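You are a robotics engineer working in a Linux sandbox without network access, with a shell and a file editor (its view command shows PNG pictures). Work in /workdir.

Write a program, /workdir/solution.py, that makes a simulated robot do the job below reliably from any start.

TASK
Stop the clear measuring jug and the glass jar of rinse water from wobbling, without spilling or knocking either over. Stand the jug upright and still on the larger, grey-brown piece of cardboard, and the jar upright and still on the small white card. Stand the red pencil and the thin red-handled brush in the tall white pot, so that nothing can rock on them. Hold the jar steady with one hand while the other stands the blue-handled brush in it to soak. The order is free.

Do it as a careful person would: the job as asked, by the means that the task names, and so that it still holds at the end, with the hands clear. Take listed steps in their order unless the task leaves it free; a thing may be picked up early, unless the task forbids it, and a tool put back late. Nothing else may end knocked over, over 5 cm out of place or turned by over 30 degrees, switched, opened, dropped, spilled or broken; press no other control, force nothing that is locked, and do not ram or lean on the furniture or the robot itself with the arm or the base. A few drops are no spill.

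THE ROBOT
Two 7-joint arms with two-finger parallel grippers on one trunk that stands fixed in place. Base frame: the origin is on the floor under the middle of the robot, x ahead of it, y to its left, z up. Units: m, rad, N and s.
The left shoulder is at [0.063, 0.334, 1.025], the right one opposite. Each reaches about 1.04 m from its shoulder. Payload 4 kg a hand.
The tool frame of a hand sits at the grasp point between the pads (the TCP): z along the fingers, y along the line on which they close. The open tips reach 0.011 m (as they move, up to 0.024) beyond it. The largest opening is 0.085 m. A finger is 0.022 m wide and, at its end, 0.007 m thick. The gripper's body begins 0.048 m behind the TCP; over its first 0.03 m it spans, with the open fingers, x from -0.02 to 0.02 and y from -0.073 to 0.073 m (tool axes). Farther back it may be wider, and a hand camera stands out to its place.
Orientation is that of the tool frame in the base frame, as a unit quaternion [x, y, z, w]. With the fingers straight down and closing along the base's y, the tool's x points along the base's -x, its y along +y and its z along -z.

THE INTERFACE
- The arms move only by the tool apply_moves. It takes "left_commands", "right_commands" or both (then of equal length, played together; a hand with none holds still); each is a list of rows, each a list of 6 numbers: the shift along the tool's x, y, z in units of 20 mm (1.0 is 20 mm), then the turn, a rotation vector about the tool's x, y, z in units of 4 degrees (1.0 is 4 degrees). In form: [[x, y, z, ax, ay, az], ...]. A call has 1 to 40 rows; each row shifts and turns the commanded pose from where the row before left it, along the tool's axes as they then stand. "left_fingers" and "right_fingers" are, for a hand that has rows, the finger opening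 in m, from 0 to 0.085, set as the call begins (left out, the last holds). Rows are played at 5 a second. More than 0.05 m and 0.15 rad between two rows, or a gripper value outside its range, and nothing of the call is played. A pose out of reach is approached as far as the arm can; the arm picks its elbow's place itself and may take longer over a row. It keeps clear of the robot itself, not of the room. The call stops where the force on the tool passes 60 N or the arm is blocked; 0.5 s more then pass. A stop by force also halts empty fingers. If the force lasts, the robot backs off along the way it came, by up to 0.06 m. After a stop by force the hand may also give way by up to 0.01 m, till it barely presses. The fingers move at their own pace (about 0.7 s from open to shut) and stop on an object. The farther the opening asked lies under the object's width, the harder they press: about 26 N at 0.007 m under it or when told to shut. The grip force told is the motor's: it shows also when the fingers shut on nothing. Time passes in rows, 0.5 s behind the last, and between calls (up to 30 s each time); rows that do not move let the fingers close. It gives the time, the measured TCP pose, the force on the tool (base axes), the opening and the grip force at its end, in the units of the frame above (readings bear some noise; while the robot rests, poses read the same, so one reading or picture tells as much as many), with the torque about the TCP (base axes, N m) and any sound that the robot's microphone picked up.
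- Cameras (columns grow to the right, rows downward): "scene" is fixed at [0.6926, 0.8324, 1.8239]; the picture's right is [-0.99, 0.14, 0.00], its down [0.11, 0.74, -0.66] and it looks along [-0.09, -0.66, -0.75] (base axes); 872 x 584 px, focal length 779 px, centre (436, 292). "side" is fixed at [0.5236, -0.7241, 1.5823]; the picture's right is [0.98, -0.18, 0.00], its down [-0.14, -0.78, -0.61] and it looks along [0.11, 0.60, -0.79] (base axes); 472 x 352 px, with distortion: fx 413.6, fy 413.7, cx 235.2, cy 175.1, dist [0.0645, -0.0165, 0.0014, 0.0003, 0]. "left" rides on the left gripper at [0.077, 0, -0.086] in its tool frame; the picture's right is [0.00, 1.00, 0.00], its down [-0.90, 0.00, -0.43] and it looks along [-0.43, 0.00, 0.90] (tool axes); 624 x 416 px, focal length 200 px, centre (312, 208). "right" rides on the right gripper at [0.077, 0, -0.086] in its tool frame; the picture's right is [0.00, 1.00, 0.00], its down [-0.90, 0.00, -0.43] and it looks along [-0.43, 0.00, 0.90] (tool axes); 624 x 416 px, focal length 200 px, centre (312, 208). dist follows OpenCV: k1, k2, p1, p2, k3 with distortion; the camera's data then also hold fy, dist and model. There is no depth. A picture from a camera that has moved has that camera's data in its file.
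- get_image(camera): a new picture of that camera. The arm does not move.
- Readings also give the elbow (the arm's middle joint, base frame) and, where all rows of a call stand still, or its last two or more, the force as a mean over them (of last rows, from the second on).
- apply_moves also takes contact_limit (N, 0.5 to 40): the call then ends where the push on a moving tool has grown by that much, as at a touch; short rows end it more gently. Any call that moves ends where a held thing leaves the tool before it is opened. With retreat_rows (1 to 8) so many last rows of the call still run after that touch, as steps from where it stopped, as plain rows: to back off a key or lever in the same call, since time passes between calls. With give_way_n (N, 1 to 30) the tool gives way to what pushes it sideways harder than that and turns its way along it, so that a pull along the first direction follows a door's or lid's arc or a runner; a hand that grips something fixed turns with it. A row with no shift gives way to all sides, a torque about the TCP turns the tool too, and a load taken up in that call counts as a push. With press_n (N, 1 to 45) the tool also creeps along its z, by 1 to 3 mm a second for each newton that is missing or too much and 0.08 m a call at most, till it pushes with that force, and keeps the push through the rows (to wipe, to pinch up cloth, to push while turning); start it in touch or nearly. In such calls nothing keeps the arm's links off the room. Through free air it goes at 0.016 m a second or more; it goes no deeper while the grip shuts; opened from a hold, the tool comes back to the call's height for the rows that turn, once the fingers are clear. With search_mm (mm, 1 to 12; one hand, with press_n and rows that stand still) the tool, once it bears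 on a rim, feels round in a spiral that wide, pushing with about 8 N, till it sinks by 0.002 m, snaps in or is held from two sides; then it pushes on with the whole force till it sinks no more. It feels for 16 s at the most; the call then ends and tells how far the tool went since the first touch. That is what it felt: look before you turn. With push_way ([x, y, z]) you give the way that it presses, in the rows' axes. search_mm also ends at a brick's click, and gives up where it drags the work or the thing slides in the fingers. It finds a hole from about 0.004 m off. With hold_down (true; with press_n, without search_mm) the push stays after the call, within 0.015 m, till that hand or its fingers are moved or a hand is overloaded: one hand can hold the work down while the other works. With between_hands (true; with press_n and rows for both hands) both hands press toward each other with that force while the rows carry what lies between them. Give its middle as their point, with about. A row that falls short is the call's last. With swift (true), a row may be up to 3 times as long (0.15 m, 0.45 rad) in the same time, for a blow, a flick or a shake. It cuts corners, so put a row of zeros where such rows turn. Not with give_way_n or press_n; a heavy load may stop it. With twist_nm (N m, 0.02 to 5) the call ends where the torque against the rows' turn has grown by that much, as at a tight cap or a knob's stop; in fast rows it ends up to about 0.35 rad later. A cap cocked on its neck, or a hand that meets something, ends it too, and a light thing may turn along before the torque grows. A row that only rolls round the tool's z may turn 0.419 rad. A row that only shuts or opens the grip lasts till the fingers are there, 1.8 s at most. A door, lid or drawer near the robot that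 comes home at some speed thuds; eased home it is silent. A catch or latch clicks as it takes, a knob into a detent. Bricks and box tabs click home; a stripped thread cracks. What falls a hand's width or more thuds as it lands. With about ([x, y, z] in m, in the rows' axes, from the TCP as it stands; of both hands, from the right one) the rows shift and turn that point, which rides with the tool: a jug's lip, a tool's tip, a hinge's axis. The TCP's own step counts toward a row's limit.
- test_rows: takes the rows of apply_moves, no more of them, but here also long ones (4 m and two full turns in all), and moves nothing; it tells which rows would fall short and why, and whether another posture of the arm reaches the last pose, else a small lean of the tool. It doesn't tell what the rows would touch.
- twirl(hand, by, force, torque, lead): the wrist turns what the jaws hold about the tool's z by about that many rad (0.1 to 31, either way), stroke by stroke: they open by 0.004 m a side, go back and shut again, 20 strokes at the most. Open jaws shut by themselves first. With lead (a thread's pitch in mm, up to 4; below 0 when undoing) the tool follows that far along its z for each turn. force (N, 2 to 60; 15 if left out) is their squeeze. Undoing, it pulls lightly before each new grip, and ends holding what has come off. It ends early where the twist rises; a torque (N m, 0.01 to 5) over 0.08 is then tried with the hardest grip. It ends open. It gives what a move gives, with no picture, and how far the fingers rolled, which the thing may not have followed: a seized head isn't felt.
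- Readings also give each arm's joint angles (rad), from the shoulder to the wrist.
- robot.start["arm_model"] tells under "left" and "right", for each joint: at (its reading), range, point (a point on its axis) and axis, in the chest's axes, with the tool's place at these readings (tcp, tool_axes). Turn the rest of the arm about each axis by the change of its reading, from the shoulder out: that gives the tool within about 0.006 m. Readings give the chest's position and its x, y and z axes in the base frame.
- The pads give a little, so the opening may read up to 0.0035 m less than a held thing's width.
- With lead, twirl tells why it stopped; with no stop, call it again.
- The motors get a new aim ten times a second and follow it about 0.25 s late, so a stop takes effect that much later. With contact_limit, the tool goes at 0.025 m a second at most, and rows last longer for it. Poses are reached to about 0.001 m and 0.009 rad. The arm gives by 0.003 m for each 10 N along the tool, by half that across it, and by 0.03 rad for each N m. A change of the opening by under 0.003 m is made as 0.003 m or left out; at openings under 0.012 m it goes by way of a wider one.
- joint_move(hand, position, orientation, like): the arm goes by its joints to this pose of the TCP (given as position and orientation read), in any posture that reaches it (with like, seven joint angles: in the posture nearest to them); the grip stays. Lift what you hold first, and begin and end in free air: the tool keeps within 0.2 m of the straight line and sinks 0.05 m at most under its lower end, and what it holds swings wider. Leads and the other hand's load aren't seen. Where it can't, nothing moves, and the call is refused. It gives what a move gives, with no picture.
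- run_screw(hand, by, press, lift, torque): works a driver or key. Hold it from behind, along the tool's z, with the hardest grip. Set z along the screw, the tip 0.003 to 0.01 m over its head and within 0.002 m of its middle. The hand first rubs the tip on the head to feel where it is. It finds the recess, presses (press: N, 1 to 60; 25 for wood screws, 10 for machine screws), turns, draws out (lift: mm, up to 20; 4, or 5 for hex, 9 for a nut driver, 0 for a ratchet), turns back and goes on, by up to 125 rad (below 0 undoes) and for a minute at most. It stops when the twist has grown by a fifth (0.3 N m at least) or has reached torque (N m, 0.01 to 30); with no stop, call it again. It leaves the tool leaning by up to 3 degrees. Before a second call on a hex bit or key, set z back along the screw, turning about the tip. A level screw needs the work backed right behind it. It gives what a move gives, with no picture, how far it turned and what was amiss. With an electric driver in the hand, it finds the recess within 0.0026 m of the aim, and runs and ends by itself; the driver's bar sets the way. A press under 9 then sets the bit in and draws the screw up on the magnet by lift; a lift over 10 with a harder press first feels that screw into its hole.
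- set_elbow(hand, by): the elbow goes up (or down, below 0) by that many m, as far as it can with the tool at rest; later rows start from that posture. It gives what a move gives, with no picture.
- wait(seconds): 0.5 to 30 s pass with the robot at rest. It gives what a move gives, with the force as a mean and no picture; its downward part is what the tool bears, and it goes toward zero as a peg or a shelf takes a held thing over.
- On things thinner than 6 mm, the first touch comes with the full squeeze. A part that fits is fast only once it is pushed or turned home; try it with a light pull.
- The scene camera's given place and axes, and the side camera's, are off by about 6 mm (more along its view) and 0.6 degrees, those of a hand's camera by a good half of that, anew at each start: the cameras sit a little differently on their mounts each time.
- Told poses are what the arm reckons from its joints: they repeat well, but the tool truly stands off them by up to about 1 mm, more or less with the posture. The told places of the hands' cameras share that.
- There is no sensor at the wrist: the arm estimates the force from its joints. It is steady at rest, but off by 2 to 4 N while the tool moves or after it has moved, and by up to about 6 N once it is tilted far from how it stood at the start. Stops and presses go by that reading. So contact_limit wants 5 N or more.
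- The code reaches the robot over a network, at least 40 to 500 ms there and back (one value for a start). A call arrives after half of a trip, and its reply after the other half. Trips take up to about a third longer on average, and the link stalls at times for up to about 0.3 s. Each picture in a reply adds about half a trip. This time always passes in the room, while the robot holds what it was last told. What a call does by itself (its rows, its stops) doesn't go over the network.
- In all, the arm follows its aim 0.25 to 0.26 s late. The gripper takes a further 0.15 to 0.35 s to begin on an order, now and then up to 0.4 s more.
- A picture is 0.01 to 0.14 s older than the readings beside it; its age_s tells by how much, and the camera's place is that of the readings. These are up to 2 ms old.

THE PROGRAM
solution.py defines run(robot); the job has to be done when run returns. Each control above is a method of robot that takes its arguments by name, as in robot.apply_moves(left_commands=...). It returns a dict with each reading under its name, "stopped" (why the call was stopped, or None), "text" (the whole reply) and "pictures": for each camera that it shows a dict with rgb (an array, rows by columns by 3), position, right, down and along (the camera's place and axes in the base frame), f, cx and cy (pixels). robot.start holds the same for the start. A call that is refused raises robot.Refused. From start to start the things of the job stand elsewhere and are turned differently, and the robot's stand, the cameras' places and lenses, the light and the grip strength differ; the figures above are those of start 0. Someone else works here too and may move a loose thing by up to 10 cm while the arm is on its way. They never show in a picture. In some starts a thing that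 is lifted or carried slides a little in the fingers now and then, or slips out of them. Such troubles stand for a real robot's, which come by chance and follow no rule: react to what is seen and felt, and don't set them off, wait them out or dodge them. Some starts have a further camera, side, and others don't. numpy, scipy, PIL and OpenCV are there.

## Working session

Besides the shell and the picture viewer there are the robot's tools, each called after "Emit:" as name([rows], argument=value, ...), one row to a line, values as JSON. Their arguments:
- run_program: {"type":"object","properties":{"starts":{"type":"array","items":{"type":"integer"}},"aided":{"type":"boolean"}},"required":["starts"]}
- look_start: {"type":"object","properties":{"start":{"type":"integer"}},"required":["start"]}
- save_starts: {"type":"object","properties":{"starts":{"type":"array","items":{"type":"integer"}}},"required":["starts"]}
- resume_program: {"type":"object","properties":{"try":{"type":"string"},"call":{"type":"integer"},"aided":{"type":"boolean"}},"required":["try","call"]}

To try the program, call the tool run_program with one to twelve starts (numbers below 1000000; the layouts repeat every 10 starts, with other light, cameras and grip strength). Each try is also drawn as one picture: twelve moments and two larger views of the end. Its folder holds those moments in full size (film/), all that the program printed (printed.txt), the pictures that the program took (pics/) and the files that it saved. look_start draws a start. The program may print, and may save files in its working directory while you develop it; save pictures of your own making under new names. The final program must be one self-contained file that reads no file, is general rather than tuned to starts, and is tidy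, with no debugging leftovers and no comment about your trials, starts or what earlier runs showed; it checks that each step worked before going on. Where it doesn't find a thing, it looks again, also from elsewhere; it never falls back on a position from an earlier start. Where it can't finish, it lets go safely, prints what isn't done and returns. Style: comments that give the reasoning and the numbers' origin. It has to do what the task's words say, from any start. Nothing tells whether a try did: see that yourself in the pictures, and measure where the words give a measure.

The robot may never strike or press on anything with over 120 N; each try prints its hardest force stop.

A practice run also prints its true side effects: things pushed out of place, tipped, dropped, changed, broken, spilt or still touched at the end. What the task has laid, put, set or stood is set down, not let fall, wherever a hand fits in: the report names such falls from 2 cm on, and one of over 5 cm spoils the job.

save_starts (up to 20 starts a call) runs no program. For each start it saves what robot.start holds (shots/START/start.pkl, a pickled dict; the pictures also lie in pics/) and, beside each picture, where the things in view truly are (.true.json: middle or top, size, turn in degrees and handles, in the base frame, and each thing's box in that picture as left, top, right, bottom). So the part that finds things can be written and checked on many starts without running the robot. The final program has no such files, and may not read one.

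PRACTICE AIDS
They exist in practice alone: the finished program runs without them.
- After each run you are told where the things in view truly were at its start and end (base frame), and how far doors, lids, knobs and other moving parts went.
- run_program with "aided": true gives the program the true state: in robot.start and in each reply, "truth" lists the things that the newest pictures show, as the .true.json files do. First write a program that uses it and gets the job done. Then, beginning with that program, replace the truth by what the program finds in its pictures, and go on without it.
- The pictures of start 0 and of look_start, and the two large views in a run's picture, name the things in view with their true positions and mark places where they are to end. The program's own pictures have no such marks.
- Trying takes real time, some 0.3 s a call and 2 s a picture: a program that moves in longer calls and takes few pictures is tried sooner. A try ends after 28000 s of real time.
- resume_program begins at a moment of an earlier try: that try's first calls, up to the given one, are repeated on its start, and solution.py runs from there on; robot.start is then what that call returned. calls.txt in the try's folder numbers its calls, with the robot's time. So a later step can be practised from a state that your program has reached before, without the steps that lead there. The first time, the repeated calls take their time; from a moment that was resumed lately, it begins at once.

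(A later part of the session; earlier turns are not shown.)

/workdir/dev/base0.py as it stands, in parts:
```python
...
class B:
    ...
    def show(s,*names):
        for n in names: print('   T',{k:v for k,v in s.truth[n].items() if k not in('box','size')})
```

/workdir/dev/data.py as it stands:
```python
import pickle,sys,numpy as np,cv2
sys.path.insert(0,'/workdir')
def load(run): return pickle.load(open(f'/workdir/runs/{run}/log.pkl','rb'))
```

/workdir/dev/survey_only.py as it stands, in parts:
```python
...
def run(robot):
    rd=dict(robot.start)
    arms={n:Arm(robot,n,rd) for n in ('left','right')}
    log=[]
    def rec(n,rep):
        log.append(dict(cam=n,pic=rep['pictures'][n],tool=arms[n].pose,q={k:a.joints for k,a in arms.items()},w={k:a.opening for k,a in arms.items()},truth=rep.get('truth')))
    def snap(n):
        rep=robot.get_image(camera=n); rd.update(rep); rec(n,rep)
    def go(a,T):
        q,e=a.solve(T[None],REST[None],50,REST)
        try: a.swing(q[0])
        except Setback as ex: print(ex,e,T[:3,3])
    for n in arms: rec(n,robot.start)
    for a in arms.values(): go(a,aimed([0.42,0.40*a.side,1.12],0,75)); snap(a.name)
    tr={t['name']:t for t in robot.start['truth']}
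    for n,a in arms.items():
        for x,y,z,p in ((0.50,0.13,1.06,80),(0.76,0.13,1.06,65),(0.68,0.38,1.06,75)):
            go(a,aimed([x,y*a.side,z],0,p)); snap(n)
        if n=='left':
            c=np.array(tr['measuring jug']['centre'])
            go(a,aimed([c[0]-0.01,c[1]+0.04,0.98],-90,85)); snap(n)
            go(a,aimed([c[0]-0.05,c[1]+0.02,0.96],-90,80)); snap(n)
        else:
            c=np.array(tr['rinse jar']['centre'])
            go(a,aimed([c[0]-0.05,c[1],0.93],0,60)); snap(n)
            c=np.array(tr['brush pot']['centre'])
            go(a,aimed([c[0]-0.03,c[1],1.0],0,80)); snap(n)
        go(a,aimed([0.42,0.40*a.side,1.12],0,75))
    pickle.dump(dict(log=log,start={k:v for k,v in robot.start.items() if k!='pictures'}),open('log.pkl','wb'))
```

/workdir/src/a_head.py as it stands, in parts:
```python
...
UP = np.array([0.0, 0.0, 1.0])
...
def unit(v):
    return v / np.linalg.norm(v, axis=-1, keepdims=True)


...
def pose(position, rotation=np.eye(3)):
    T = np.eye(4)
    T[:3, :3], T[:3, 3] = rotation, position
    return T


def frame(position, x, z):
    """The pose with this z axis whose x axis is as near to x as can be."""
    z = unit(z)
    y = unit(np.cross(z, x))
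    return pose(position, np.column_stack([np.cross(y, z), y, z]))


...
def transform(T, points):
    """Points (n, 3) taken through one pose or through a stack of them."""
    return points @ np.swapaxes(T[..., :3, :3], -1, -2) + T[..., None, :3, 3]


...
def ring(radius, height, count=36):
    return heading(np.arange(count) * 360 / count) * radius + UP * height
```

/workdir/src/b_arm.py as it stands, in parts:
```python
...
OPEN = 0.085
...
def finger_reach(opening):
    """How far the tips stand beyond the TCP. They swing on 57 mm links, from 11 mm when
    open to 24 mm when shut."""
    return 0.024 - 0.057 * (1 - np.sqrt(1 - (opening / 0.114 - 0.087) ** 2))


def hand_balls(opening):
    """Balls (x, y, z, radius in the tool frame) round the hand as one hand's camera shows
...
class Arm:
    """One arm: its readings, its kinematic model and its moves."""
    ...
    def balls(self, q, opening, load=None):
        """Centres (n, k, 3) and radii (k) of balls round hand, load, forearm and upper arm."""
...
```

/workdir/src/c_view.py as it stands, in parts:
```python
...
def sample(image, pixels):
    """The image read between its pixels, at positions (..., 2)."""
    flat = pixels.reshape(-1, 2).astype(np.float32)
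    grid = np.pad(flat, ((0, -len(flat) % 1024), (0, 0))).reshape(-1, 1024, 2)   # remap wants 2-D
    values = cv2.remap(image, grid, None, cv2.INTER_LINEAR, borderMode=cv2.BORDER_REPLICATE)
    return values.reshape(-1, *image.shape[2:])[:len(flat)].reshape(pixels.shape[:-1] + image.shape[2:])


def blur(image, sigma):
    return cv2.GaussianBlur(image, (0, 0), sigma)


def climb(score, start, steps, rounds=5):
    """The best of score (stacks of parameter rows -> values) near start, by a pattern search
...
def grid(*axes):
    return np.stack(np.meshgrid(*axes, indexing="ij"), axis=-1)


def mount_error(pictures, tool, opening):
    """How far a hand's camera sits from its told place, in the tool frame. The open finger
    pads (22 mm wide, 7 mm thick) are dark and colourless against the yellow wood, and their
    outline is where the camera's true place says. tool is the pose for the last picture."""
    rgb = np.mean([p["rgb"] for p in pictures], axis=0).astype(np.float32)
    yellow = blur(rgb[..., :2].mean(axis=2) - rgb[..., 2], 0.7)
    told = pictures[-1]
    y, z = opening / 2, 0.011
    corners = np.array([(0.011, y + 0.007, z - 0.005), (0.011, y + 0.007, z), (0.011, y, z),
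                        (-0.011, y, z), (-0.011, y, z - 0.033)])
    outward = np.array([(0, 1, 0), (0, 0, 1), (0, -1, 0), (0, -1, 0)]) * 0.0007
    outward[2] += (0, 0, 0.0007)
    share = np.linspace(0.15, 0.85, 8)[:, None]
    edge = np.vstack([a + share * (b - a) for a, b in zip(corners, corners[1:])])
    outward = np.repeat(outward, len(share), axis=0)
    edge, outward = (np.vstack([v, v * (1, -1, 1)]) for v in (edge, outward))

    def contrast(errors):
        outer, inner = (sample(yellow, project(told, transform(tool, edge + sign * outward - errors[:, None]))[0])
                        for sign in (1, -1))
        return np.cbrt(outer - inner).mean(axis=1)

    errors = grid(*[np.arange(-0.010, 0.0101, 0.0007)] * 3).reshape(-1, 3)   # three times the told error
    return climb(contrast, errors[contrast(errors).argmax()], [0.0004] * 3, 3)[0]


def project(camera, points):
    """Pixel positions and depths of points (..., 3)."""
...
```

View /workdir/pics/z.png

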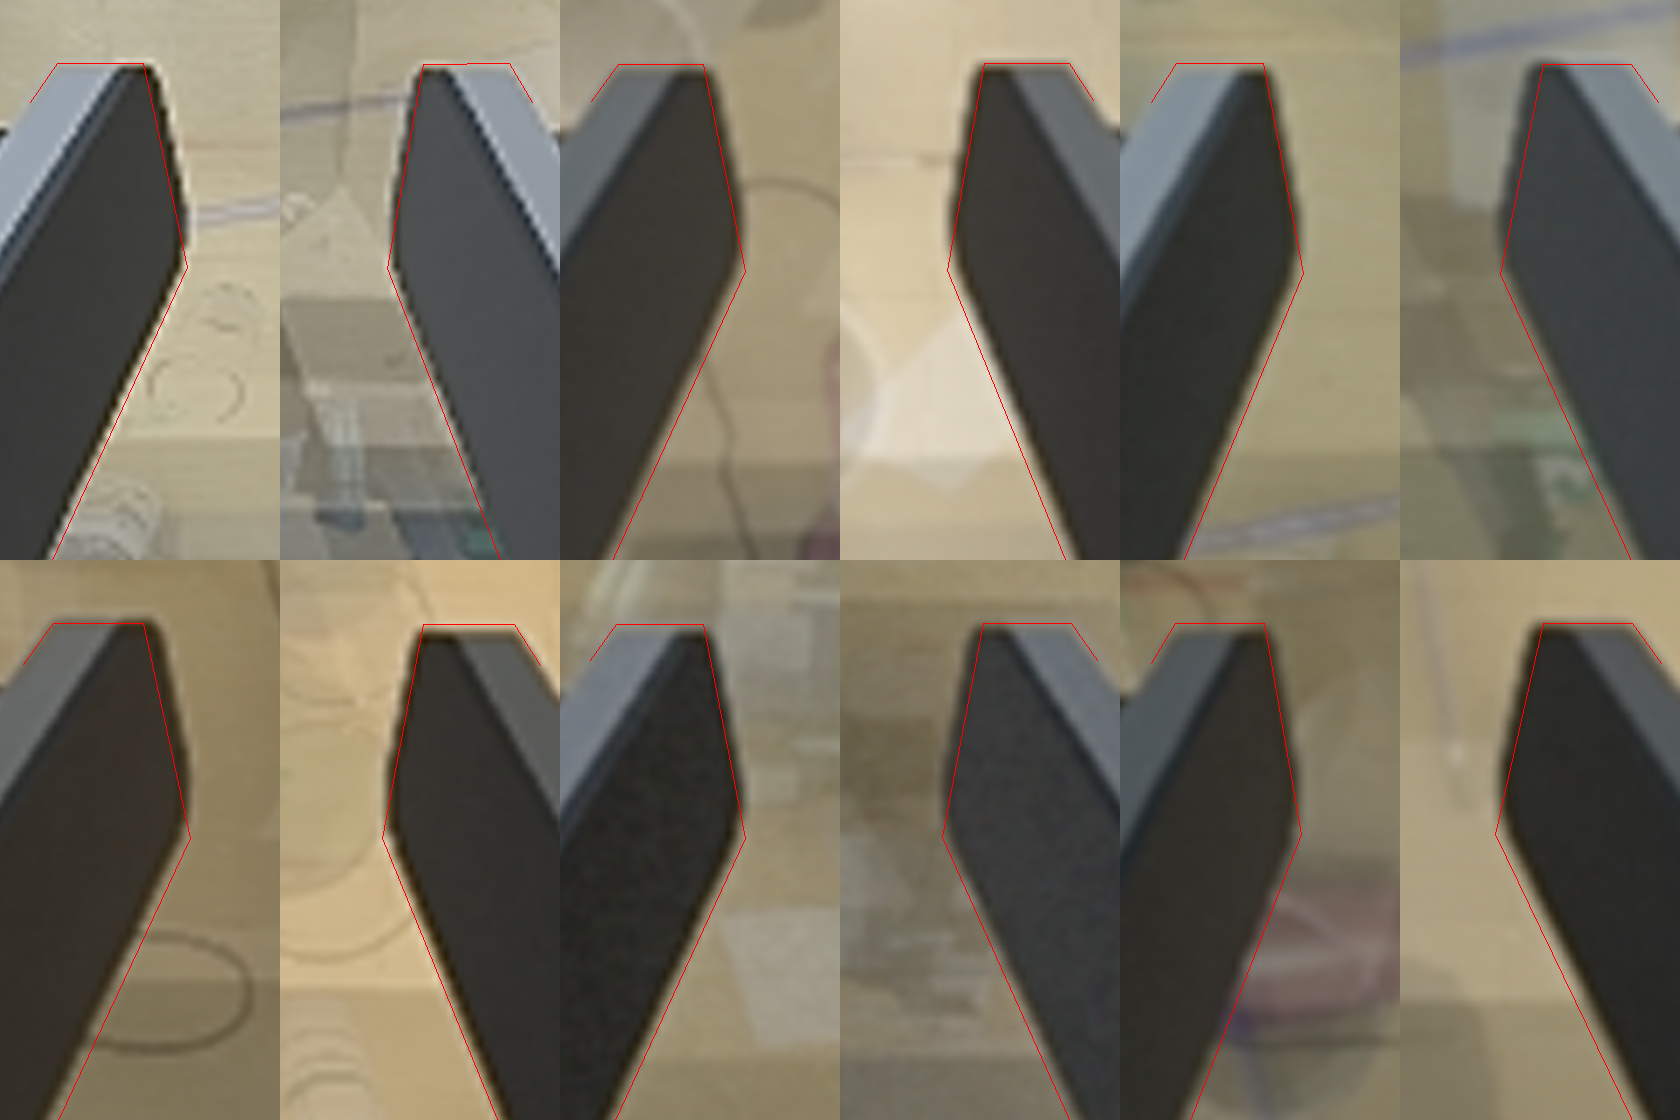

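```bash
cd /workdir/dev; cat > t_ch.py <<'E'
from data import *
rows=[]
for s,k in ((9,8),(1,7),(2,4),(6,7)):
    e=load(f'006_start{s}')['log'][k]
    rgb=e['pic']['rgb'][:300].astype('f4')
    b=cv2.GaussianBlur(rgb,(0,0),0.8)
    l=np.log(b+8)
    c2=l[...,2]-l[...,:2].mean(2); c1=l[...,0]-l[...,1]
    f=lambda a,lo,hi: cv2.cvtColor(np.clip((a-lo)/(hi-lo)*255,0,255).astype('u1'),cv2.COLOR_GRAY2BGR)
    lum=l.mean(2); hp=lum-cv2.GaussianBlur(lum,(0,0),6)
    rows.append(np.hstack([rgb[...,::-1].astype('u1'),f(c2,-0.9,0.1),f(hp,-0.12,0.12)]))
cv2.imwrite('/workdir/pics/z.png',np.vstack(rows))
E
python3 t_ch.py
```

```text
(no output)
```

View /workdir/pics/z.png

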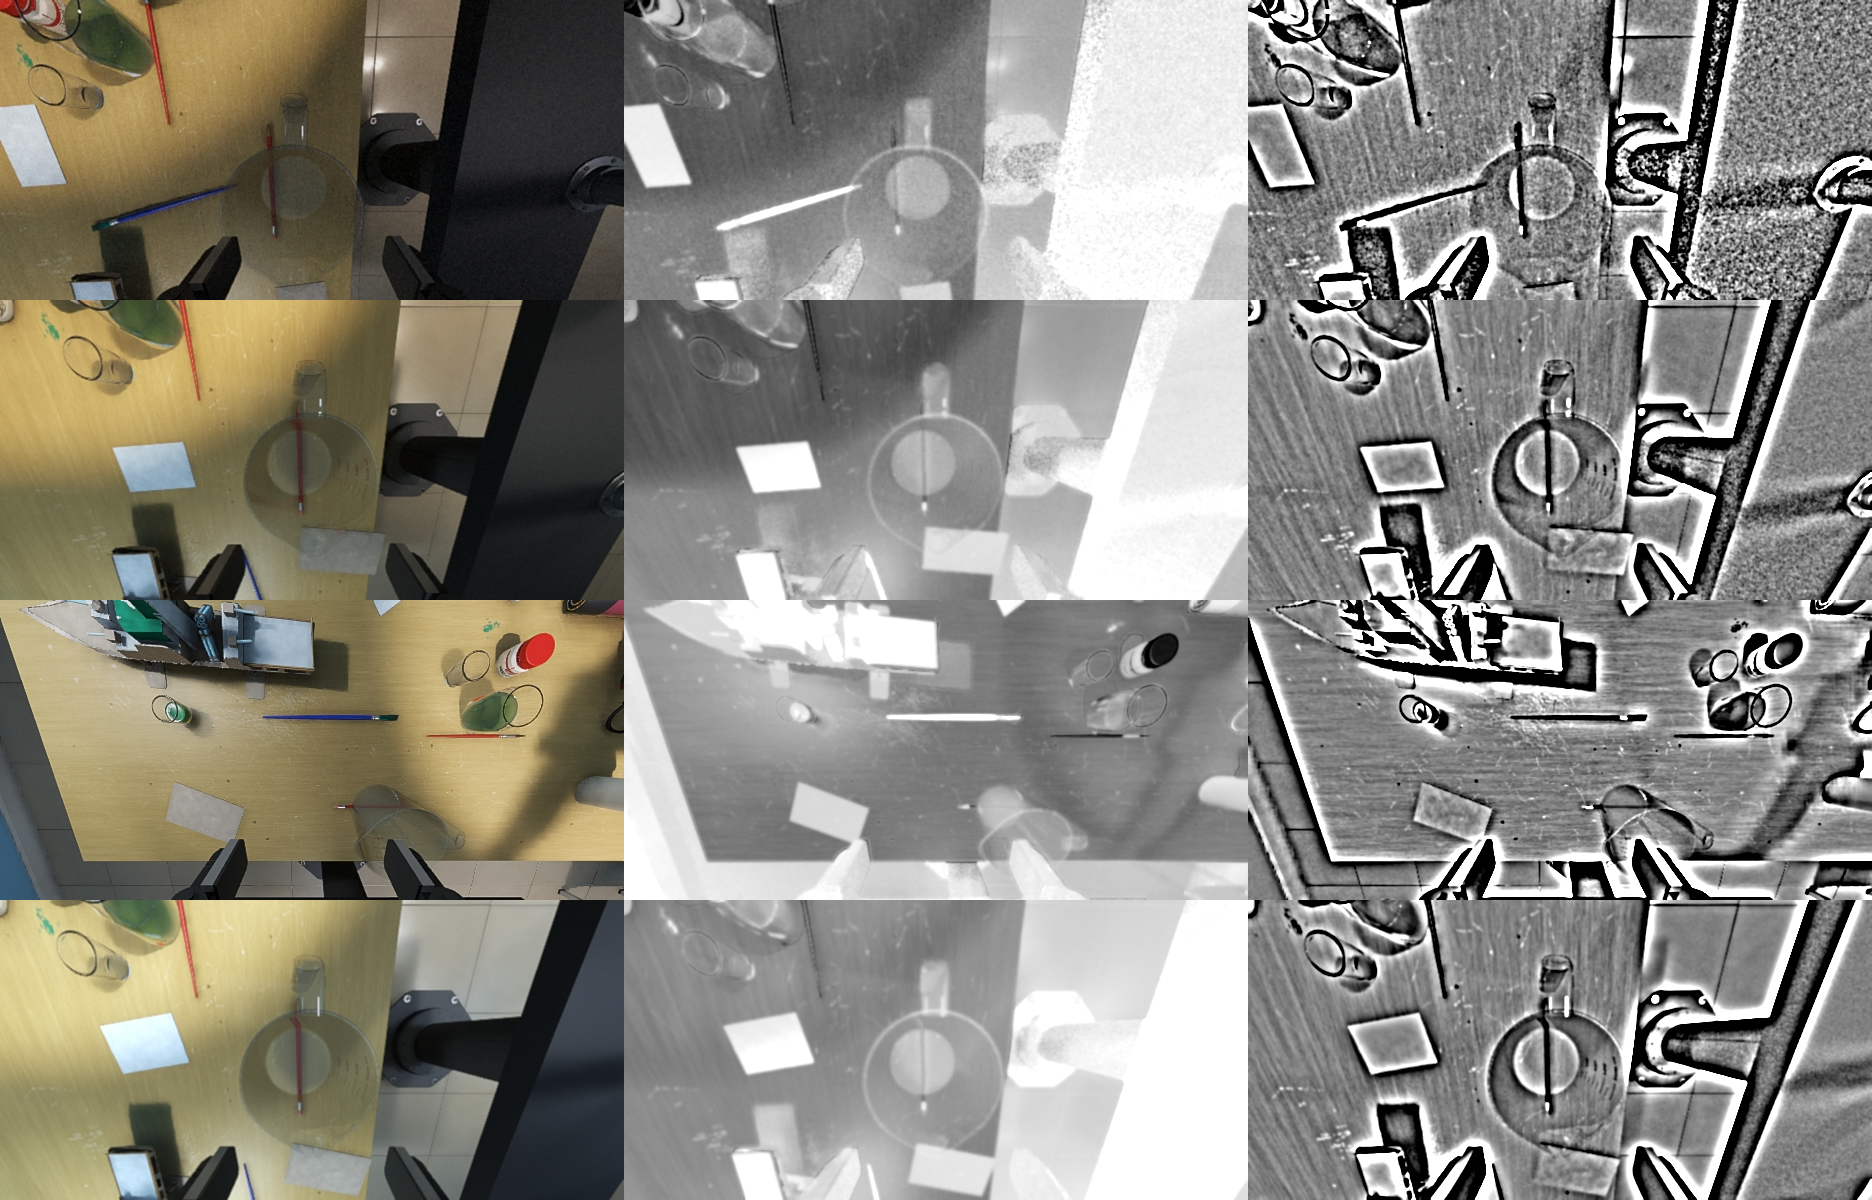

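```bash
cd /workdir; cat >> src/c_view.py <<'E'

# Channels of a View. Logarithms of colour ratios stay the same in light and shade.
PALE, RED, DARK, SEEN = range(4)


class View:
    """A hand camera's picture, as channels that tell the things from the yellow wood."""

    def __init__(self, picture, shift, own, other):
        """shift corrects the camera's place; own and other are the balls round the arms."""
        self.camera = dict(picture, position=picture["position"] + shift)
        self.position = self.camera["position"]
        r, g, b = np.moveaxis(np.log(blur(picture["rgb"].astype(np.float32), 0.7) + 8), 2, 0)
        rows, columns = np.indices(r.shape)
        rays = unit(picture["along"] + ((columns + 0.5 - picture["cx"])[..., None] * picture["right"]
                                        + (rows + 0.5 - picture["cy"])[..., None] * picture["down"]) / picture["f"])
        # The own hand fills the picture from its outline down.
        hidden = np.maximum.accumulate(self.covered(rays, *own), axis=0) | self.covered(rays, *other)
        hidden[[0, -1]] = hidden[:, [0, -1]] = True
        self.image = np.dstack([b - (r + g) / 2, r - g, -(r + g + b) / 3, ~hidden]).astype(np.float32)

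    def covered(self, rays, centres, radii):
        to = centres - self.position
        distance = np.linalg.norm(to, axis=1)
        outside = distance > radii + 0.02   # leaves out the camera's own housing
        tangent = np.sqrt(distance[outside] ** 2 - radii[outside] ** 2)
        return (rays.astype(np.float32) @ to[outside].T.astype(np.float32) > tangent).any(axis=2)

    def at(self, points):
        """The channels (..., 4) where the points show."""
        return sample(self.image, np.clip(project(self.camera, points)[0], -1, 2000))


class Template:
    """A thing's edges in its own frame. Each edge point has a normal, a channel, and the
    contrast by which that channel should be higher behind the point than before it."""

    def __init__(self, *parts):
        """Each part: points, normals, channel, contrast, width. A width above zero makes it a
        line that wide, which is an edge on either side."""
        rows = []
        for points, normals, channel, contrast, width in parts:
            for sign in (1, -1) if width else (1,):
                rows.append(np.column_stack([points, sign * np.broadcast_to(normals, points.shape),
                                             np.tile([channel, contrast, width], (len(points), 1))]))
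        rows = np.vstack(rows).astype(np.float32)
        self.points, self.normals = rows[:, :3], rows[:, 3:6]
        self.channel, self.contrast, self.width = rows[:, 6].astype(int), rows[:, 7], rows[:, 8:]

    def fit(self, views, poses, spread=0.0, every=1):
        """For a stack of poses, the share (up to 1) of the edges that the views bear out. The
        channels are read spread away from each edge, and never less than 1.5 pixels."""
        total, weight = np.zeros(len(poses)), np.zeros(len(poses))
        use = np.arange(0, len(self.points), every)
        points, normals, width = self.points[use], self.normals[use], self.width[use]
        poses = poses.astype(np.float32)
        for view in views:
            distance = np.linalg.norm(np.median(poses[:, :3, 3], axis=0) + points.mean(axis=0)[2] * UP - view.position)
            step = np.float32(max(spread, 1.5 * distance / view.camera["f"]))
            inner = view.at(transform(poses, points - normals * step * (width == 0)))
            outer = view.at(transform(poses, points + normals * (step + width / 2)))
            seen = inner[..., SEEN] * outer[..., SEEN]
            rise = (inner - outer)[:, np.arange(len(use)), self.channel[use]] / self.contrast[use]
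            # A strong edge counts little more than a due one, and near views count for more.
            near = (0.002 / step) ** 2
            total += near * (seen * rise / (0.3 + np.abs(rise))).mean(axis=1)
            weight += near * seen.mean(axis=1)
            least = near if view is views[0] else min(least, near)
        return total / np.maximum(weight, 0.5 * least)

E
cat > dev/lib.py <<'E'
from data import *
import glob
exec(''.join(open(f).read() for f in sorted(glob.glob('/workdir/src/[a-y]_*.py'))))
class FakeRobot:
    def __init__(s,start): s.start=start
def mkviews(D,errs):
    rob=FakeRobot(D['start']); arms={n:Arm(rob,n,D['start']) for n in('left','right')}
    out=[]
    for e in D['log']:
        n=e['cam']; o='left' if n=='right' else 'right'
        hb=hand_balls(e['w'][n]); c,r=arms[o].balls(e['q'][o][None],e['w'][o])
        out.append(View(e['pic'],e['tool'][:3,:3]@errs[n],(transform(e['tool'],hb[:,:3]),hb[:,3]),(c[0],r)))
    return out
def tr_of(D,k=None):
    d={}
    for t in D['start']['truth']: d[t['name']]=t
    if k is not None:
        for e in D['log'][:k+1]:
            for t in e['truth']: d[t['name']]=t
    return d
def rect(l,w,n=8):
    s=np.linspace(-0.42,0.42,n); P=[];N=[]
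    for sg in(1,-1):
        P+=[(a*l,sg*w/2,0) for a in s]+[(sg*l/2,a*w,0) for a in s]; N+=[(0,sg,0)]*n+[(sg,0,0)]*n
    return np.array(P),np.array(N)
def ypose(c,yaw): return pose(c,Rotation.from_euler('z',yaw,degrees=True).as_matrix())
E
cat > dev/t_cal2.py <<'E'
from lib import *
# true mount of each camera from the known rectangles and rims
res={}
for s in range(10):
    D=load(f'006_start{s}'); tr=tr_of(D); errs={}
    for h in ('left','right'):
        E=[e for e in D['log'] if e['cam']==h][:5]
        errs[h]=mount_error([e['pic'] for e in E],E[-1]['tool'],E[-1]['w'][h])
    V=mkviews(D,errs)
    Ts=[(Template((*rect(.15,.09,16),PALE,1.,0)),ypose([*tr['cardboard test panel']['centre'][:2],0.7515],tr['cardboard test panel']['yaw'])),
        (Template((*rect(.11,.07,16),PALE,2.,0)),ypose([*tr['white name card']['centre'][:2],0.751],tr['white name card']['yaw'])),
        (Template((ring(.03,.125),ring(1,0),PALE,2.,0)),pose([*tr['brush pot']['centre'][:2],0.75])),
        (Template((ring(.029,.084),ring(1,0),DARK,2.,.002)),pose([*tr['rinse jar']['centre'][:2],0.75]))]
    for h in ('left','right'):
        I=[i for i,e in enumerate(D['log']) if e['cam']==h]
        def f(p):
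            tot=0
            for i in I:
                e=D['log'][i]; R=e['tool'][:3,:3]; W=Rotation.from_rotvec(R@p[3:]*0.005).as_matrix(); c=e['pic']
                V[i].camera=dict(c,position=c['position']+R@p[:3]*0.001,right=W@c['right'],down=W@c['down'],along=W@c['along'])
                for t,T in Ts: tot+=t.fit([V[i]],T[None])[0]
            return -tot
        best=min((minimize(f,np.r_[errs[h]*1000-(0,0,dz),0,0,0],method='Powell',options=dict(xtol=0.02,ftol=1e-4)) for dz in(2,4)),key=lambda r:r.fun)
        res[s,h]=best.x
        print(s,h,(errs[h]*1000).round(1),best.x[:3].round(1),np.degrees(best.x[3:]*0.005).round(2),round(best.fun,2))
pickle.dump(res,open('cal_true.pkl','wb'))
A=np.array(list(res.values())); print(A.mean(0),A.std(0))
E
cd dev; time python3 t_cal2.py
```

```text
0 left [3.1 3.1 3.1] [-0.2  3.   2.3] [-0.06  0.23 -0.21] -7.08
0 right [-0.1  1.1  2.9] [ 1.3  2.  -0.1] [ 0.02 -0.26  0.17] -6.31
1 left [-0.2 -1.5  4.2] [ 0.3 -2.4  1.1] [-0.46  0.07  0.21] -6.23
1 right [-0.6  4.5  9.5] [-1.2  3.5  7.7] [ 0.27 -0.23 -0.43] -6.71
2 left [ 0.9 -2.8  0.8] [-2.5 -2.9 -1. ] [-0.01  0.21 -0.24] -6.02
2 right [ 6.5 -3.3  0.9] [ 5.6 -3.1 -2. ] [ 0.27 -0.07 -0.12] -7.17
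3 left [ 4.6 -2.7 -1.8] [ 1.8 -3.2 -3.6] [ 0.24 -0.1  -0.37] -7.13
3 right [-0.   0.9  0.1] [0.3 1.3 0.9] [ 0.06 -0.6  -0.04] -6.59
4 left [-2.9 -6.1  4.6] [-4.1 -5.5  2.8] [-0.11 -0.05  0.25] -6.0
4 right [-4.  -2.4  9.5] [-3.8 -1.5  7.5] [ 0.05 -0.28 -0.  ] -4.23
5 left [1.  3.  7.7] [0.5 0.9 8.5] [-0.14 -0.11  0.44] -7.07
5 right [-3.  -2.1  3.1] [-4.3 -2.3  0.8] [-0.05  0.01  0.52] -7.0
6 left [-1.3  0.4  7.8] [-2.5 -0.9  6.7] [-0.01 -0.   -0.25] -6.48
6 right [-0.7  1.7  2.7] [-1.2  1.8  0.4] [-0.09  0.04 -0.04] -8.16
7 left [-0.7  1.6  1.5] [-0.5 -1.4  1.3] [-0.76 -0.39 -0.29] -6.67
7 right [-3.6  2.5  2. ] [-4.2  1.4  1.5] [-0.03  0.02 -0.13] -7.34
8 left [-1.1  3.   6.9] [-1.3  1.   6.4] [ 0.01  0.13 -0.16] -6.11
8 right [-1.1 -5.5  4.4] [-1.  -6.   0.8] [-0.02  0.04 -0.11] -5.23
9 left [-4.7 -0.   2.7] [-5.2 -0.4  1.3] [-0.17  0.03  0.1 ] -7.3
9 right [-0.1 -3.8  6.9] [-1.3 -3.9  4.1] [-0.09  0.22  0.11] -7.42
[-1.17785867 -0.93356752  2.36642238 -0.19256187 -0.19159958 -0.10732747] [2.48805995 2.66373593 3.30477247 0.79051845 0.7221728  0.86992115]
real	1m43.559s
user	1m41.169s
sys	0m1.504s
```

```bash
cd /workdir/dev; cat > t_cal3.py <<'E'
from lib import *
C=[]
for s in range(10):
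    D=load(f'006_start{s}')
    for h in ('left','right'):
        E=[e for e in D['log'] if e['cam']==h][:5]
        rgb=np.mean([e['pic']['rgb'] for e in E],0).astype('f4')
        C.append((blur(rgb[...,:2].mean(2)-rgb[...,2],.7),E[-1]['pic'],E[-1]['tool'],E[-1]['w'][h],mount_error([e['pic'] for e in E],E[-1]['tool'],E[-1]['w'][h])))
true=np.array(list(pickle.load(open('cal_true.pkl','rb')).values()))
def edges(m,w):
    a,th,y,z=m[0],m[1],w/2+m[2],0.011
    corners=np.array([(a,y+th,z-.005),(a,y+th,z),(a,y,z),(-a,y,z),(-a,y,z-.033)])
    o=np.array([(0,1,0),(0,0,1),(0,-1,0),(0,-1,0)])*0.0007
    sh=np.linspace(.15,.85,8)[:,None]
    e=np.vstack([p+sh*(q-p) for p,q in zip(corners,corners[1:])]); o=np.repeat(o,8,0)
    return [np.vstack([v,v*(1,-1,1)]) for v in (e,o)]
def ev(m):
    out=[];tot=0
    for Y,told,tool,w,e0 in C:
        e,o=edges(m,w)
        def f(er):
            a,b=(sample(Y,project(told,transform(tool,e+sg*o-er[:,None]))[0]) for sg in(1,-1)); return (a-b).mean(1)
        x,v=climb(f,e0-(0,0,.002),[.001]*3,5); out.append(x*1000); tot+=v
    out=np.array(out)
    return tot/20,out.mean(0).round(2),(out-true[:,:3]).std(0).round(2)
for a in(.009,.0095,.010,.0105,.011):
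  for th in (.0065,.0075,.0085): print(a,th,ev((a,th,0)))
E
python3 t_cal3.py
```

```text
0.009 0.0065 (14.83206648826599, array([-1.58, -0.44,  3.07]), array([1.31, 0.89, 1.36]))
0.009 0.0075 (17.44028420448303, array([-1.12, -0.42,  2.59]), array([1.19, 0.97, 1.25]))
0.009 0.0085 (18.539487981796263, array([-0.36, -0.42,  1.93]), array([1.23, 1.01, 1.19]))
0.0095 0.0065 (16.007469511032106, array([-1.37, -0.43,  3.38]), array([1.26, 0.92, 1.3 ]))
0.0095 0.0075 (18.375245141983033, array([-0.8 , -0.42,  2.79]), array([1.22, 0.99, 1.22]))
0.0095 0.0085 (18.771774768829346, array([-0.07, -0.43,  2.13]), array([1.24, 1.01, 1.18]))
0.01 0.0065 (16.828538703918458, array([-1.24, -0.41,  3.84]), array([1.23, 0.96, 1.26]))
0.01 0.0075 (18.603036546707152, array([-0.54, -0.42,  3.08]), array([1.24, 1.  , 1.17]))
0.01 0.0085 (18.193185901641847, array([ 0.19, -0.43,  2.29]), array([1.25, 1.05, 1.2 ]))
0.0105 0.0065 (17.045947313308716, array([-1.05, -0.41,  4.18]), array([1.21, 1.  , 1.24]))
0.0105 0.0075 (17.994921922683716, array([-0.25, -0.42,  3.29]), array([1.23, 1.01, 1.16]))
0.0105 0.0085 (16.99284405708313, array([ 0.56, -0.42,  2.4 ]), array([1.24, 1.04, 1.18]))
0.011 0.0065 (16.524862670898436, array([-0.81, -0.41,  4.6 ]), array([1.23, 1.04, 1.19]))
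0.011 0.0075 (16.76558141708374, array([ 0.14, -0.4 ,  3.4 ]), array([1.2 , 1.04, 1.13]))
0.011 0.0085 (15.622570419311524, array([ 1.1 , -0.41,  2.38]), array([1.22, 1.05, 1.14]))
```

```bash
cd /workdir; python3 - <<'E'
import re
s=open('src/c_view.py').read()
a=s.index('    corners = np.array([(0.011, y + 0.007'); b=s.index('    share = np.linspace(0.15')
s=s[:a]+'''    corners = np.array([(0.0095, y + 0.008, z - 0.005), (0.0095, y + 0.008, z), (0.0095, y, z),
                        (-0.0095, y, z), (-0.0095, y, z - 0.033)])
    outward = np.array([(0, 1, 0), (0, 0, 1), (0, -1, 0), (0, -1, 0)]) * 0.0007
'''+s[b:]
s=s.replace("np.cbrt(outer - inner).mean(axis=1)","np.tanh((outer - inner) / 40).mean(axis=1)")
open('src/c_view.py','w').write(s)
E
cd dev; cat > t_cal4.py <<'E'
from lib import *
def matches(V,z):
    G=grid(np.arange(.3,1.1,.0015),np.arange(-.6,.6,.0015),[z])[:,:,0]
    M=[]
    for v in V:
        c=v.at(G); d=c[...,DARK]; hp=d-blur(d,4); hp=hp/np.sqrt(blur(hp*hp,6)+1e-4)
        M.append((np.clip(128+40*hp,0,255).astype('u1'),cv2.erode((c[...,SEEN]>.99).astype('u1'),np.ones((25,25)))))
    out=[]
    for i,j in itertools.combinations(range(len(V)),2):
        p=cv2.goodFeaturesToTrack(M[i][0],200,0.05,15,mask=M[i][1]&M[j][1],blockSize=11)
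        if p is None: continue
        q,st,err=cv2.calcOpticalFlowPyrLK(M[i][0],M[j][0],p,None,winSize=(25,25),maxLevel=1)
        for a,b,ok in zip(p[:,0],q[:,0],st[:,0]):
            if not ok or np.abs(a-b).max()>8: continue
            A,B=cv2.getRectSubPix(M[i][0],(25,25),a),cv2.getRectSubPix(M[j][0],(25,25),b)
            if np.corrcoef(A.ravel(),B.ravel())[0,1]>.7:
                out.append((i,j,.3+a[1]*.0015,-.6+a[0]*.0015,z,.3+b[1]*.0015,-.6+b[0]*.0015,z))
    return np.array(out)
R=[]
for s in range(10):
    D=load(f'006_start{s}'); errs={}
    for h in ('left','right'):
        E=[e for e in D['log'] if e['cam']==h][:5]
        errs[h]=mount_error([e['pic'] for e in E],E[-1]['tool'],E[-1]['w'][h])
    V=mkviews(D,errs); m=matches(V,.75); I,J=m[:,0].astype(int),m[:,1].astype(int)
    C=np.array([v.position for v in V]); TR=np.array([e['tool'][:3,:3] for e in D['log']]); H=np.array([e['cam']=='right' for e in D['log']]).astype(int)
    def res(p,zt=.75):
        p=p[:12].reshape(2,6)*0.001
        def hit(K,P):
            c=C[K]+np.einsum('nij,nj->ni',TR[K],p[H[K],:3]); d=P-C[K]; d=d+np.cross(np.einsum('nij,nj->ni',TR[K],p[H[K],3:]),d)
            return (c+d*((zt-c[:,2])/d[:,2])[:,None])[:,:2]
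        return (hit(I,m[:,2:5])-hit(J,m[:,5:8])).ravel()*1000
    r=least_squares(res,np.zeros(12),loss='cauchy',f_scale=.5)
    rz=least_squares(lambda z:res(np.zeros(12),.75+z[0]/1000),[0.],loss='cauchy',f_scale=.5)
    print(s,len(m),np.median(np.abs(res(np.zeros(12)))).round(2),np.median(np.abs(r.fun)).round(2),(errs['left']*1000).round(1),r.x[:6].round(1),(errs['right']*1000).round(1),r.x[6:].round(1),rz.x.round(1))
    R+=[np.r_[errs['left']*1000,r.x[:6]],np.r_[errs['right']*1000,r.x[6:]]]
print(np.mean(R,0).round(2),np.std(R,0).round(2))
E
time python3 t_cal4.py
```

```text
0 6627 1.54 0.59 [3.1 3.1 1.7] [-0.5  1.6 -0.8  0.3  1.2 -1.4] [-0.1  1.1  1.3] [ 0.6  3.5 -1.6  2.1 -2.   6.3] [-0.7]
1 6098 2.81 0.56 [-0.2 -1.4  2.5] [ 0.4 -2.  -1.3 -6.4  0.8  0.8] [-0.6  4.5  7.8] [-0.1 -2.4  0.   5.9 -4.5 -7.1] [-2.6]
2 6674 2.01 0.38 [ 1.  -2.8 -1. ] [-1.2  0.5 -0.8 -0.4 -0.4 -0.8] [ 6.4 -3.3 -0.5] [-1.4  0.6 -1.2  5.1 -1.6 -2.2] [-2.5]
3 4512 2.54 0.53 [ 4.6 -2.7 -3.6] [-0.9 -1.  -0.3  2.1 -5.5 -4.4] [-0.2  0.9 -1.5] [-1.6 -0.   1.  -0.1 -6.2 -2.1] [1.9]
4 4757 1.22 0.37 [-2.9 -6.1  3. ] [-0.1  0.6 -0.5 -1.3 -2.   4. ] [-4.1 -2.4  8.3] [ 0.1 -0.7 -0.5 -1.5 -4.7  1.3] [-1.3]
5 5072 2.32 0.45 [0.9 3.  6.3] [ 0.3  1.   0.   2.4 -0.9  9.6] [-3.2 -2.1  1.4] [-0.3  1.4 -0.1  0.3 -1.2  8.6] [0.7]
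6 7613 1.19 0.42 [-1.4  0.4  6.6] [ 0.2 -0.6 -0.4  1.6 -1.7 -4.2] [-0.6  1.7  1. ] [-0.8 -0.4 -0.1 -1.9  1.6 -1. ] [1.]
7 5653 1.87 0.54 [-0.9  1.6  0.3] [  1.3  -2.3  -0.3 -11.   -7.6  -5.5] [-3.6  2.5  0.3] [-0.2 -1.5  1.8 -0.2  0.3 -2.2] [1.5]
8 7423 1.71 0.54 [-1.3  2.9  5.5] [ 0.  -0.8 -0.1  3.6  4.  -3.2] [-1.2 -5.5  2.8] [-0.  -1.2 -0.3  0.7  0.3  0.9] [0.2]
9 3176 0.96 0.59 [-4.8  0.1  1.3] [ 0.9 -0.1 -0.7 -0.8 -1.3  1.7] [-0.2 -3.9  5.5] [-0.7 -0.3 -0.2 -0.4  3.7  1.1] [0.1]
[-0.47 -0.42  2.45 -0.2  -0.21 -0.31  0.01 -1.37  0.02] [2.72 2.99 3.18 0.74 1.42 0.73 3.63 3.03 4.33]
real	0m32.817s
user	0m38.813s
sys	0m2.242s
```

```bash
cd /workdir; cat > src/c_view.py <<'E'

# ---------------------------------------------------------------- pictures

# Channels of a View. Logarithms of colour ratios stay the same in light and in shade.
PALE, RED, DARK, SEEN = range(4)
# The part of the table that the arms can reach, in x and y.
AREA = np.array([[0.28, 1.10], [-0.64, 0.64]])


def sample(image, pixels):
    """The image read between its pixels, at positions (..., 2)."""
    flat = np.clip(pixels.reshape(-1, 2), -1, 4000).astype(np.float32)
    padded = np.pad(flat, ((0, -len(flat) % 1024), (0, 0))).reshape(-1, 1024, 2)   # remap wants 2-D
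    values = cv2.remap(image, padded, None, cv2.INTER_LINEAR, borderMode=cv2.BORDER_REPLICATE)
    return values.reshape(-1, *image.shape[2:])[:len(flat)].reshape(pixels.shape[:-1] + image.shape[2:])


def project(camera, points):
    """The pixel positions of points (..., 3)."""
    axes = np.float32([camera["right"], camera["down"], camera["along"]])
    local = (points.reshape(-1, 3).astype(np.float32) - np.float32(camera["position"])) @ axes.T
    scale = np.float32(camera["f"]) / np.maximum(local[:, 2:], np.float32(1e-3))
    centre = np.float32([camera["cx"] - 0.5, camera["cy"] - 0.5])   # counted from pixel middles
    return (local[:, :2] * scale + centre).reshape(points.shape[:-1] + (2,))


def blur(image, sigma):
    return cv2.GaussianBlur(image, (0, 0), sigma)


def grid(*axes):
    return np.stack(np.meshgrid(*axes, indexing="ij"), axis=-1)


def plane(height, pitch):
    """Points (rows, columns, 3) of a level plane over the AREA."""
    return grid(np.arange(*AREA[0], pitch), np.arange(*AREA[1], pitch), [height])[:, :, 0]


def climb(score, start, steps, rounds=4):
    """The best of score (rows of parameters -> values) near start, by a pattern search whose
    steps halve. A parameter with no step stays as it is."""
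    best, steps = np.array(start, float), np.array(steps, float)
    moves = np.array(list(itertools.product(*[(0, -1, 1) if s else (0,) for s in steps])))
    moves = moves[np.abs(moves).sum(axis=1) <= 2]
    for _ in range(rounds):
        for _ in range(12):
            values = score(best + moves * steps)
            if values.argmax() == 0:
                break
            best = best + moves[values.argmax()] * steps
        steps /= 2
    return best, float(values.max())


class View:
    """A hand camera's picture, as channels that tell the things from the yellow wood."""

    def __init__(self, picture, hand, tool, balls):
        """balls: centres and radii round the camera's own hand, and round the other arm."""
        self.picture, self.hand, self.tool, self.balls = picture, hand, tool, balls
        r, g, b = np.moveaxis(np.log(blur(picture["rgb"].astype(np.float32), 0.7) + 8), 2, 0)
        self.image = np.dstack([b - (r + g) / 2, r - g, -(r + g + b) / 3, np.ones_like(r)])

    def mounted(self, error):
        """Correct the camera for how it sits on its mount (shift and turn in the tool frame),
        and mark what the robot hides."""
        told, R = self.picture, self.tool[:3, :3]
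        turn = Rotation.from_rotvec(R @ error[3:])
        self.position = told["position"] + R @ error[:3]
        self.camera = c = dict(told, position=self.position,
                               **{k: turn.apply(told[k]) for k in ("right", "down", "along")})
        down, right = np.indices(self.image.shape[:2], np.float32)[..., None] + 0.5
        rays = unit(c["f"] * c["along"] + (right - c["cx"]) * c["right"] + (down - c["cy"]) * c["down"])
        own, other = (self.covered(rays.astype(np.float32), *balls) for balls in self.balls)
        hidden = np.maximum.accumulate(own, axis=0) | other   # the hand fills all below its outline
        hidden[[0, -1]] = hidden[:, [0, -1]] = True
        self.image[..., SEEN] = ~hidden
        return self

    def covered(self, rays, centres, radii):
        to = centres - self.position
        distance = np.linalg.norm(to, axis=1)
        apart = distance > radii + 0.02   # leaves out the camera's own housing
        return (rays @ np.float32(to[apart].T) > np.sqrt(distance[apart] ** 2 - radii[apart] ** 2)).any(axis=2)

    def at(self, points):
        """The channels (..., 4) where the points show."""
        return sample(self.image, project(self.camera, points))


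def shift_from_fingers(views):
    """How far a hand's camera sits from its told place. The open pads (as pictured: 19 mm
    wide, 8 mm thick) are colourless against the wood in the mean of its pictures, and their
    outline stands where the camera's true place puts it."""
    rgb = np.mean([view.picture["rgb"] for view in views], axis=0).astype(np.float32)
    yellow = blur(rgb[..., :2].mean(axis=2) - rgb[..., 2], 0.7)
    x, y, z = 0.0095, OPEN / 2, finger_reach(OPEN)
    corners = np.array([(x, y + 0.008, z - 0.005), (x, y + 0.008, z), (x, y, z), (-x, y, z), (-x, y, z - 0.033)])
    share = np.linspace(0.15, 0.85, 8)[:, None]
    edge = np.vstack([a + share * (b - a) for a, b in zip(corners, corners[1:])])
    outward = np.repeat([(0, 1, 0), (0, 0, 1), (0, -1, 0), (0, -1, 0)], len(share), axis=0) * 0.0007
    edge, outward = (np.vstack([v, v * (1, -1, 1)]) for v in (edge, outward))

    def contrast(shifts):
        outer, inner = (sample(yellow, project(views[0].picture, transform(views[0].tool, side - shifts[:, None])))
                        for side in (edge + outward, edge - outward))
        return np.tanh((outer - inner) / 40).mean(axis=1)

    shifts = grid(*[np.arange(-0.012, 0.0121, 0.0008)] * 3).reshape(-1, 3)   # over three times the told error
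    return climb(contrast, shifts[contrast(shifts).argmax()], [0.0004] * 3)[0]


def grain_matches(views, table):
    """Rows (view, view, point, point): where two views put the same scratch or spot of the
    table top, found by tracking between their maps of that plane."""
    pitch, window = 0.0015, (25, 25)
    points, maps, matches = plane(table, pitch), [], []
    for view in views:
        channels = view.at(points)
        detail = channels[..., DARK] - blur(channels[..., DARK], 4)
        detail /= np.sqrt(blur(detail ** 2, 6) + 1e-4)
        maps.append((np.uint8(np.clip(128 + 40 * detail, 0, 255)),
                     cv2.erode(np.uint8(channels[..., SEEN] > 0.99), np.ones(window))))
    for (i, (first, seen_first)), (j, (second, seen_second)) in itertools.combinations(enumerate(maps), 2):
        spots = cv2.goodFeaturesToTrack(first, 150, 0.05, 15, mask=seen_first & seen_second, blockSize=11)
        if spots is None:
            continue
        tracked = cv2.calcOpticalFlowPyrLK(first, second, spots, None, winSize=window, maxLevel=1)[0]
        for a, b in zip(spots[:, 0], tracked[:, 0]):
            if np.abs(a - b).max() < 10 and cv2.matchTemplate(
                    cv2.getRectSubPix(first, window, a), cv2.getRectSubPix(second, window, b),
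                    cv2.TM_CCOEFF_NORMED)[0, 0] > 0.7:
                matches.append([i, j] + [c for p in (a, b) for c in (*(AREA[:, 0] + p[::-1] * pitch), table)])
    return np.array(matches)


def calibrate(views):
    """The mounting error of each hand's camera and the height of the table, such that all
    views agree on the table top and the fingers stay where they are seen."""
    hands = ("left", "right")
    shifts = np.array([shift_from_fingers([v for v in views if v.hand == hand]) for hand in hands])
    hand = np.array([hands.index(view.hand) for view in views])
    tools = np.array([view.tool[:3, :3] for view in views])
    for view, h in zip(views, hand):
        view.mounted(np.r_[shifts[h], 0, 0, 0])
    places = np.array([view.position for view in views])
    desk = 0.75   # the usual height of a desk; only where the search begins
    matches = grain_matches(views, desk)
    to_fingertips = np.array([-0.068, 0, 0.097])   # from the camera, in the tool frame

    def residuals(mm):
        change, table = mm[:12].reshape(2, 6) / 1000, desk + mm[12] / 1000
        hits = []
        for k, point in ((matches[:, 0].astype(int), matches[:, 2:5]), (matches[:, 1].astype(int), matches[:, 5:])):
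            shift, turn = (np.einsum("nij,nj->ni", tools[k], c[hand[k]]) for c in (change[:, :3], change[:, 3:]))
            origin, ray = places[k] + shift, point - places[k]
            ray = ray + np.cross(turn, ray)
            hits.append(origin[:, :2] + ray[:, :2] * (table - origin[:, 2:]) / ray[:, 2:])
        fingers = change[:, :3] + np.cross(change[:, 3:], to_fingertips)
        # The fingers' outline is as sure as some thirty matches.
        return 1000 * np.r_[(hits[0] - hits[1]).ravel(), np.tile(fingers.ravel(), 30)]

    mm = least_squares(residuals, np.zeros(13), loss="cauchy", f_scale=0.5).x
    errors = mm[:12].reshape(2, 6) / 1000 + np.pad(shifts, ((0, 0), (0, 3)))
    return dict(zip(hands, errors)), desk + mm[12] / 1000

E
cat > dev/lib.py <<'E'
from data import *
import glob,os,time
exec(''.join(open(f).read() for f in sorted(glob.glob('/workdir/src/[a-y]_*.py'))))
class FakeRobot:
    def __init__(s,start): s.start=start
def rawviews(D):
    rob=FakeRobot(D['start']); arms={n:Arm(rob,n,D['start']) for n in('left','right')}
    out=[]
    for e in D['log']:
        n=e['cam']; o='left' if n=='right' else 'right'
        hb=hand_balls(e['w'][n]); c,r=arms[o].balls(e['q'][o][None],e['w'][o])
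        out.append(View(e['pic'],n,e['tool'],((transform(e['tool'],hb[:,:3]),hb[:,3]),(c[0],r))))
    return out
SURV=[0,1,2,3,4,5,6,9,10,11]
def getviews(run,surv=SURV):
    D=load(run); V=rawviews(D); f=f'/workdir/runs/{run}/cal.pkl'
    f='/workdir/dev/cache/'+run+'.pkl'; os.makedirs('/workdir/dev/cache',exist_ok=True)
    if 'cal' in D: errs,table=D['cal']
    elif os.path.exists(f): errs,table=pickle.load(open(f,'rb'))
    else:
        errs,table=calibrate([V[i] for i in surv]); pickle.dump((errs,table),open(f,'wb'))
    for v in V: v.mounted(errs[v.hand])
    return D,V,table,errs
def tr_of(D,k=None):
    d={}
    for t in D['start']['truth']: d[t['name']]=t
    if k is not None:
        for e in D['log'][:k+1]:
            for t in e['truth'] or []: d[t['name']]=t
    return d
def ypose(c,yaw): return pose(c,Rotation.from_euler('z',yaw,degrees=True).as_matrix())
def rgb_at(v,P): return sample(v.picture['rgb'],project(v.camera,P))[...,::-1]
E
cat > dev/t_dim.py <<'E'
from lib import *
acc={}
for s in range(10):
    t0=time.time(); D,V,table,errs=getviews(f'006_start{s}'); print(s,round(table,4),[(e*1000).round(1) for e in errs.values()],round(time.time()-t0,1))
    tr=tr_of(D)
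    for n in ('pencil','round paint brush','flat paint brush'):
        T=ypose(tr[n]['centre'],tr[n]['yaw']); P=transform(T,grid(np.arange(-.015,.015,.0002),np.arange(-.14,.14,.0002),[0.])[:,:,0][...,[1,0,2]].reshape(-1,3)).reshape(150,-1,3)
        for v in V[2:]:
            if np.linalg.norm(v.position-T[:3,3])<.4 and v.at(P)[...,SEEN].min()>.9 and not(n=='pencil' and s==9): acc.setdefault(n,[]).append(rgb_at(v,P))
    c=np.array(tr['measuring jug']['centre'])
    if s<9:
      for z in (0.005,0.145):
        T=pose([tr['pencil']['centre'][0],tr['pencil']['centre'][1],.756],Rotation.from_euler('y',-8,degrees=True).as_matrix())
        P=transform(T,grid(np.arange(-.08,.08,.0004),np.arange(-.13,.15,.0004),[z])[:,:,0].reshape(-1,3)).reshape(400,-1,3)
        for v in V[7:9]:
            a=v.at(P)[...,PALE]; acc.setdefault(z,[]).append(np.repeat(np.clip((a-np.median(a))*700+90,0,255)[...,None],3,2))
ims=[]
for n in ('pencil','round paint brush','flat paint brush'):
    im=np.mean(acc[n],0).astype('u1').copy(); print(n,len(acc[n]))
    for a in range(-130,140,10): x=(a+140)*5; im[:15,x]=255; cv2.putText(im,str(a),(x-12,28),0,.4,(255,255,255))
    ims.append(im)
J=[]
for z in(0.005,0.145):
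    im=np.mean(acc[z],0).astype('u1').copy()
    for a in range(-120,150,20): x=int((a+130)*2.5); im[::4,x]=(0,255,255); cv2.putText(im,str(a),(x-12,12),0,.4,(0,0,255))
    for a in range(-60,80,20): x=int((a+80)*2.5); im[x,::4]=(0,255,255); cv2.putText(im,str(a),(0,x),0,.4,(0,0,255))
    J.append(im[:,:700])
ims.append(np.hstack(J))
cv2.imwrite('/workdir/pics/z.png',np.vstack([i[:,:1400] for i in ims]))
E
cd dev; python3 t_dim.py
```

```text
0 0.7487 [array([ 2.2,  5.1,  2. ,  0.5,  1.7, -1.9]), array([ 0. ,  4.5,  0.5,  1.8, -1. ,  5.9])] 3.7
1 0.7498 [array([ 1. , -4.9,  2. , -7.8, -0.7,  1. ]), array([-0.1,  1.1,  7.8,  5.3, -5.6, -7.1])] 3.4
2 0.75 [array([-0.3, -2.1, -1.7, -0.3, -0.3, -0.8]), array([ 5. , -2.6, -1.5,  5.3, -1.6, -2.2])] 3.4
3 0.7517 [array([ 3.8, -3.7, -5. ,  1.8, -5.9, -4.5]), array([-1.5,  0.5, -1.9, -0. , -6.6, -2.4])] 3.5
4 0.75 [array([-2.8, -5.7,  2.7, -1.6, -2.5,  4.2]), array([-3.3, -2.9,  8. , -0.9, -5.2,  0.6])] 3.5
5 0.7507 [array([ 2. ,  4.5,  5.9,  2.9, -1.7,  9.6]), array([-2.5, -0.6,  1.2,  0.6, -1.7,  8. ])] 3.6
6 0.7508 [array([-0.4, -0.2,  5.7,  1.3, -2.5, -4.1]), array([-0.7,  1.2,  0.4, -1.9,  1.3, -1.4])] 4.2
7 0.7511 [array([ 1.2,  0. , -1.7, -9.2, -7.8, -4.5]), array([-3.1,  0.5,  1. , -0.7, -0.7, -2. ])] 3.6
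8 0.7503 [array([-1.1,  2. ,  5.1,  3.9,  3.7, -3.3]), array([-0.7, -6.5,  2.4,  0.9, -0.4,  0.7])] 3.6
9 0.7506 [array([-3.1, -0.3,  0.5, -1. , -2.1,  2.5]), array([-0.5, -5.1,  5. , -0.8,  3.1,  1. ])] 3.4
pencil 18
round paint brush 14
flat paint brush 2
```

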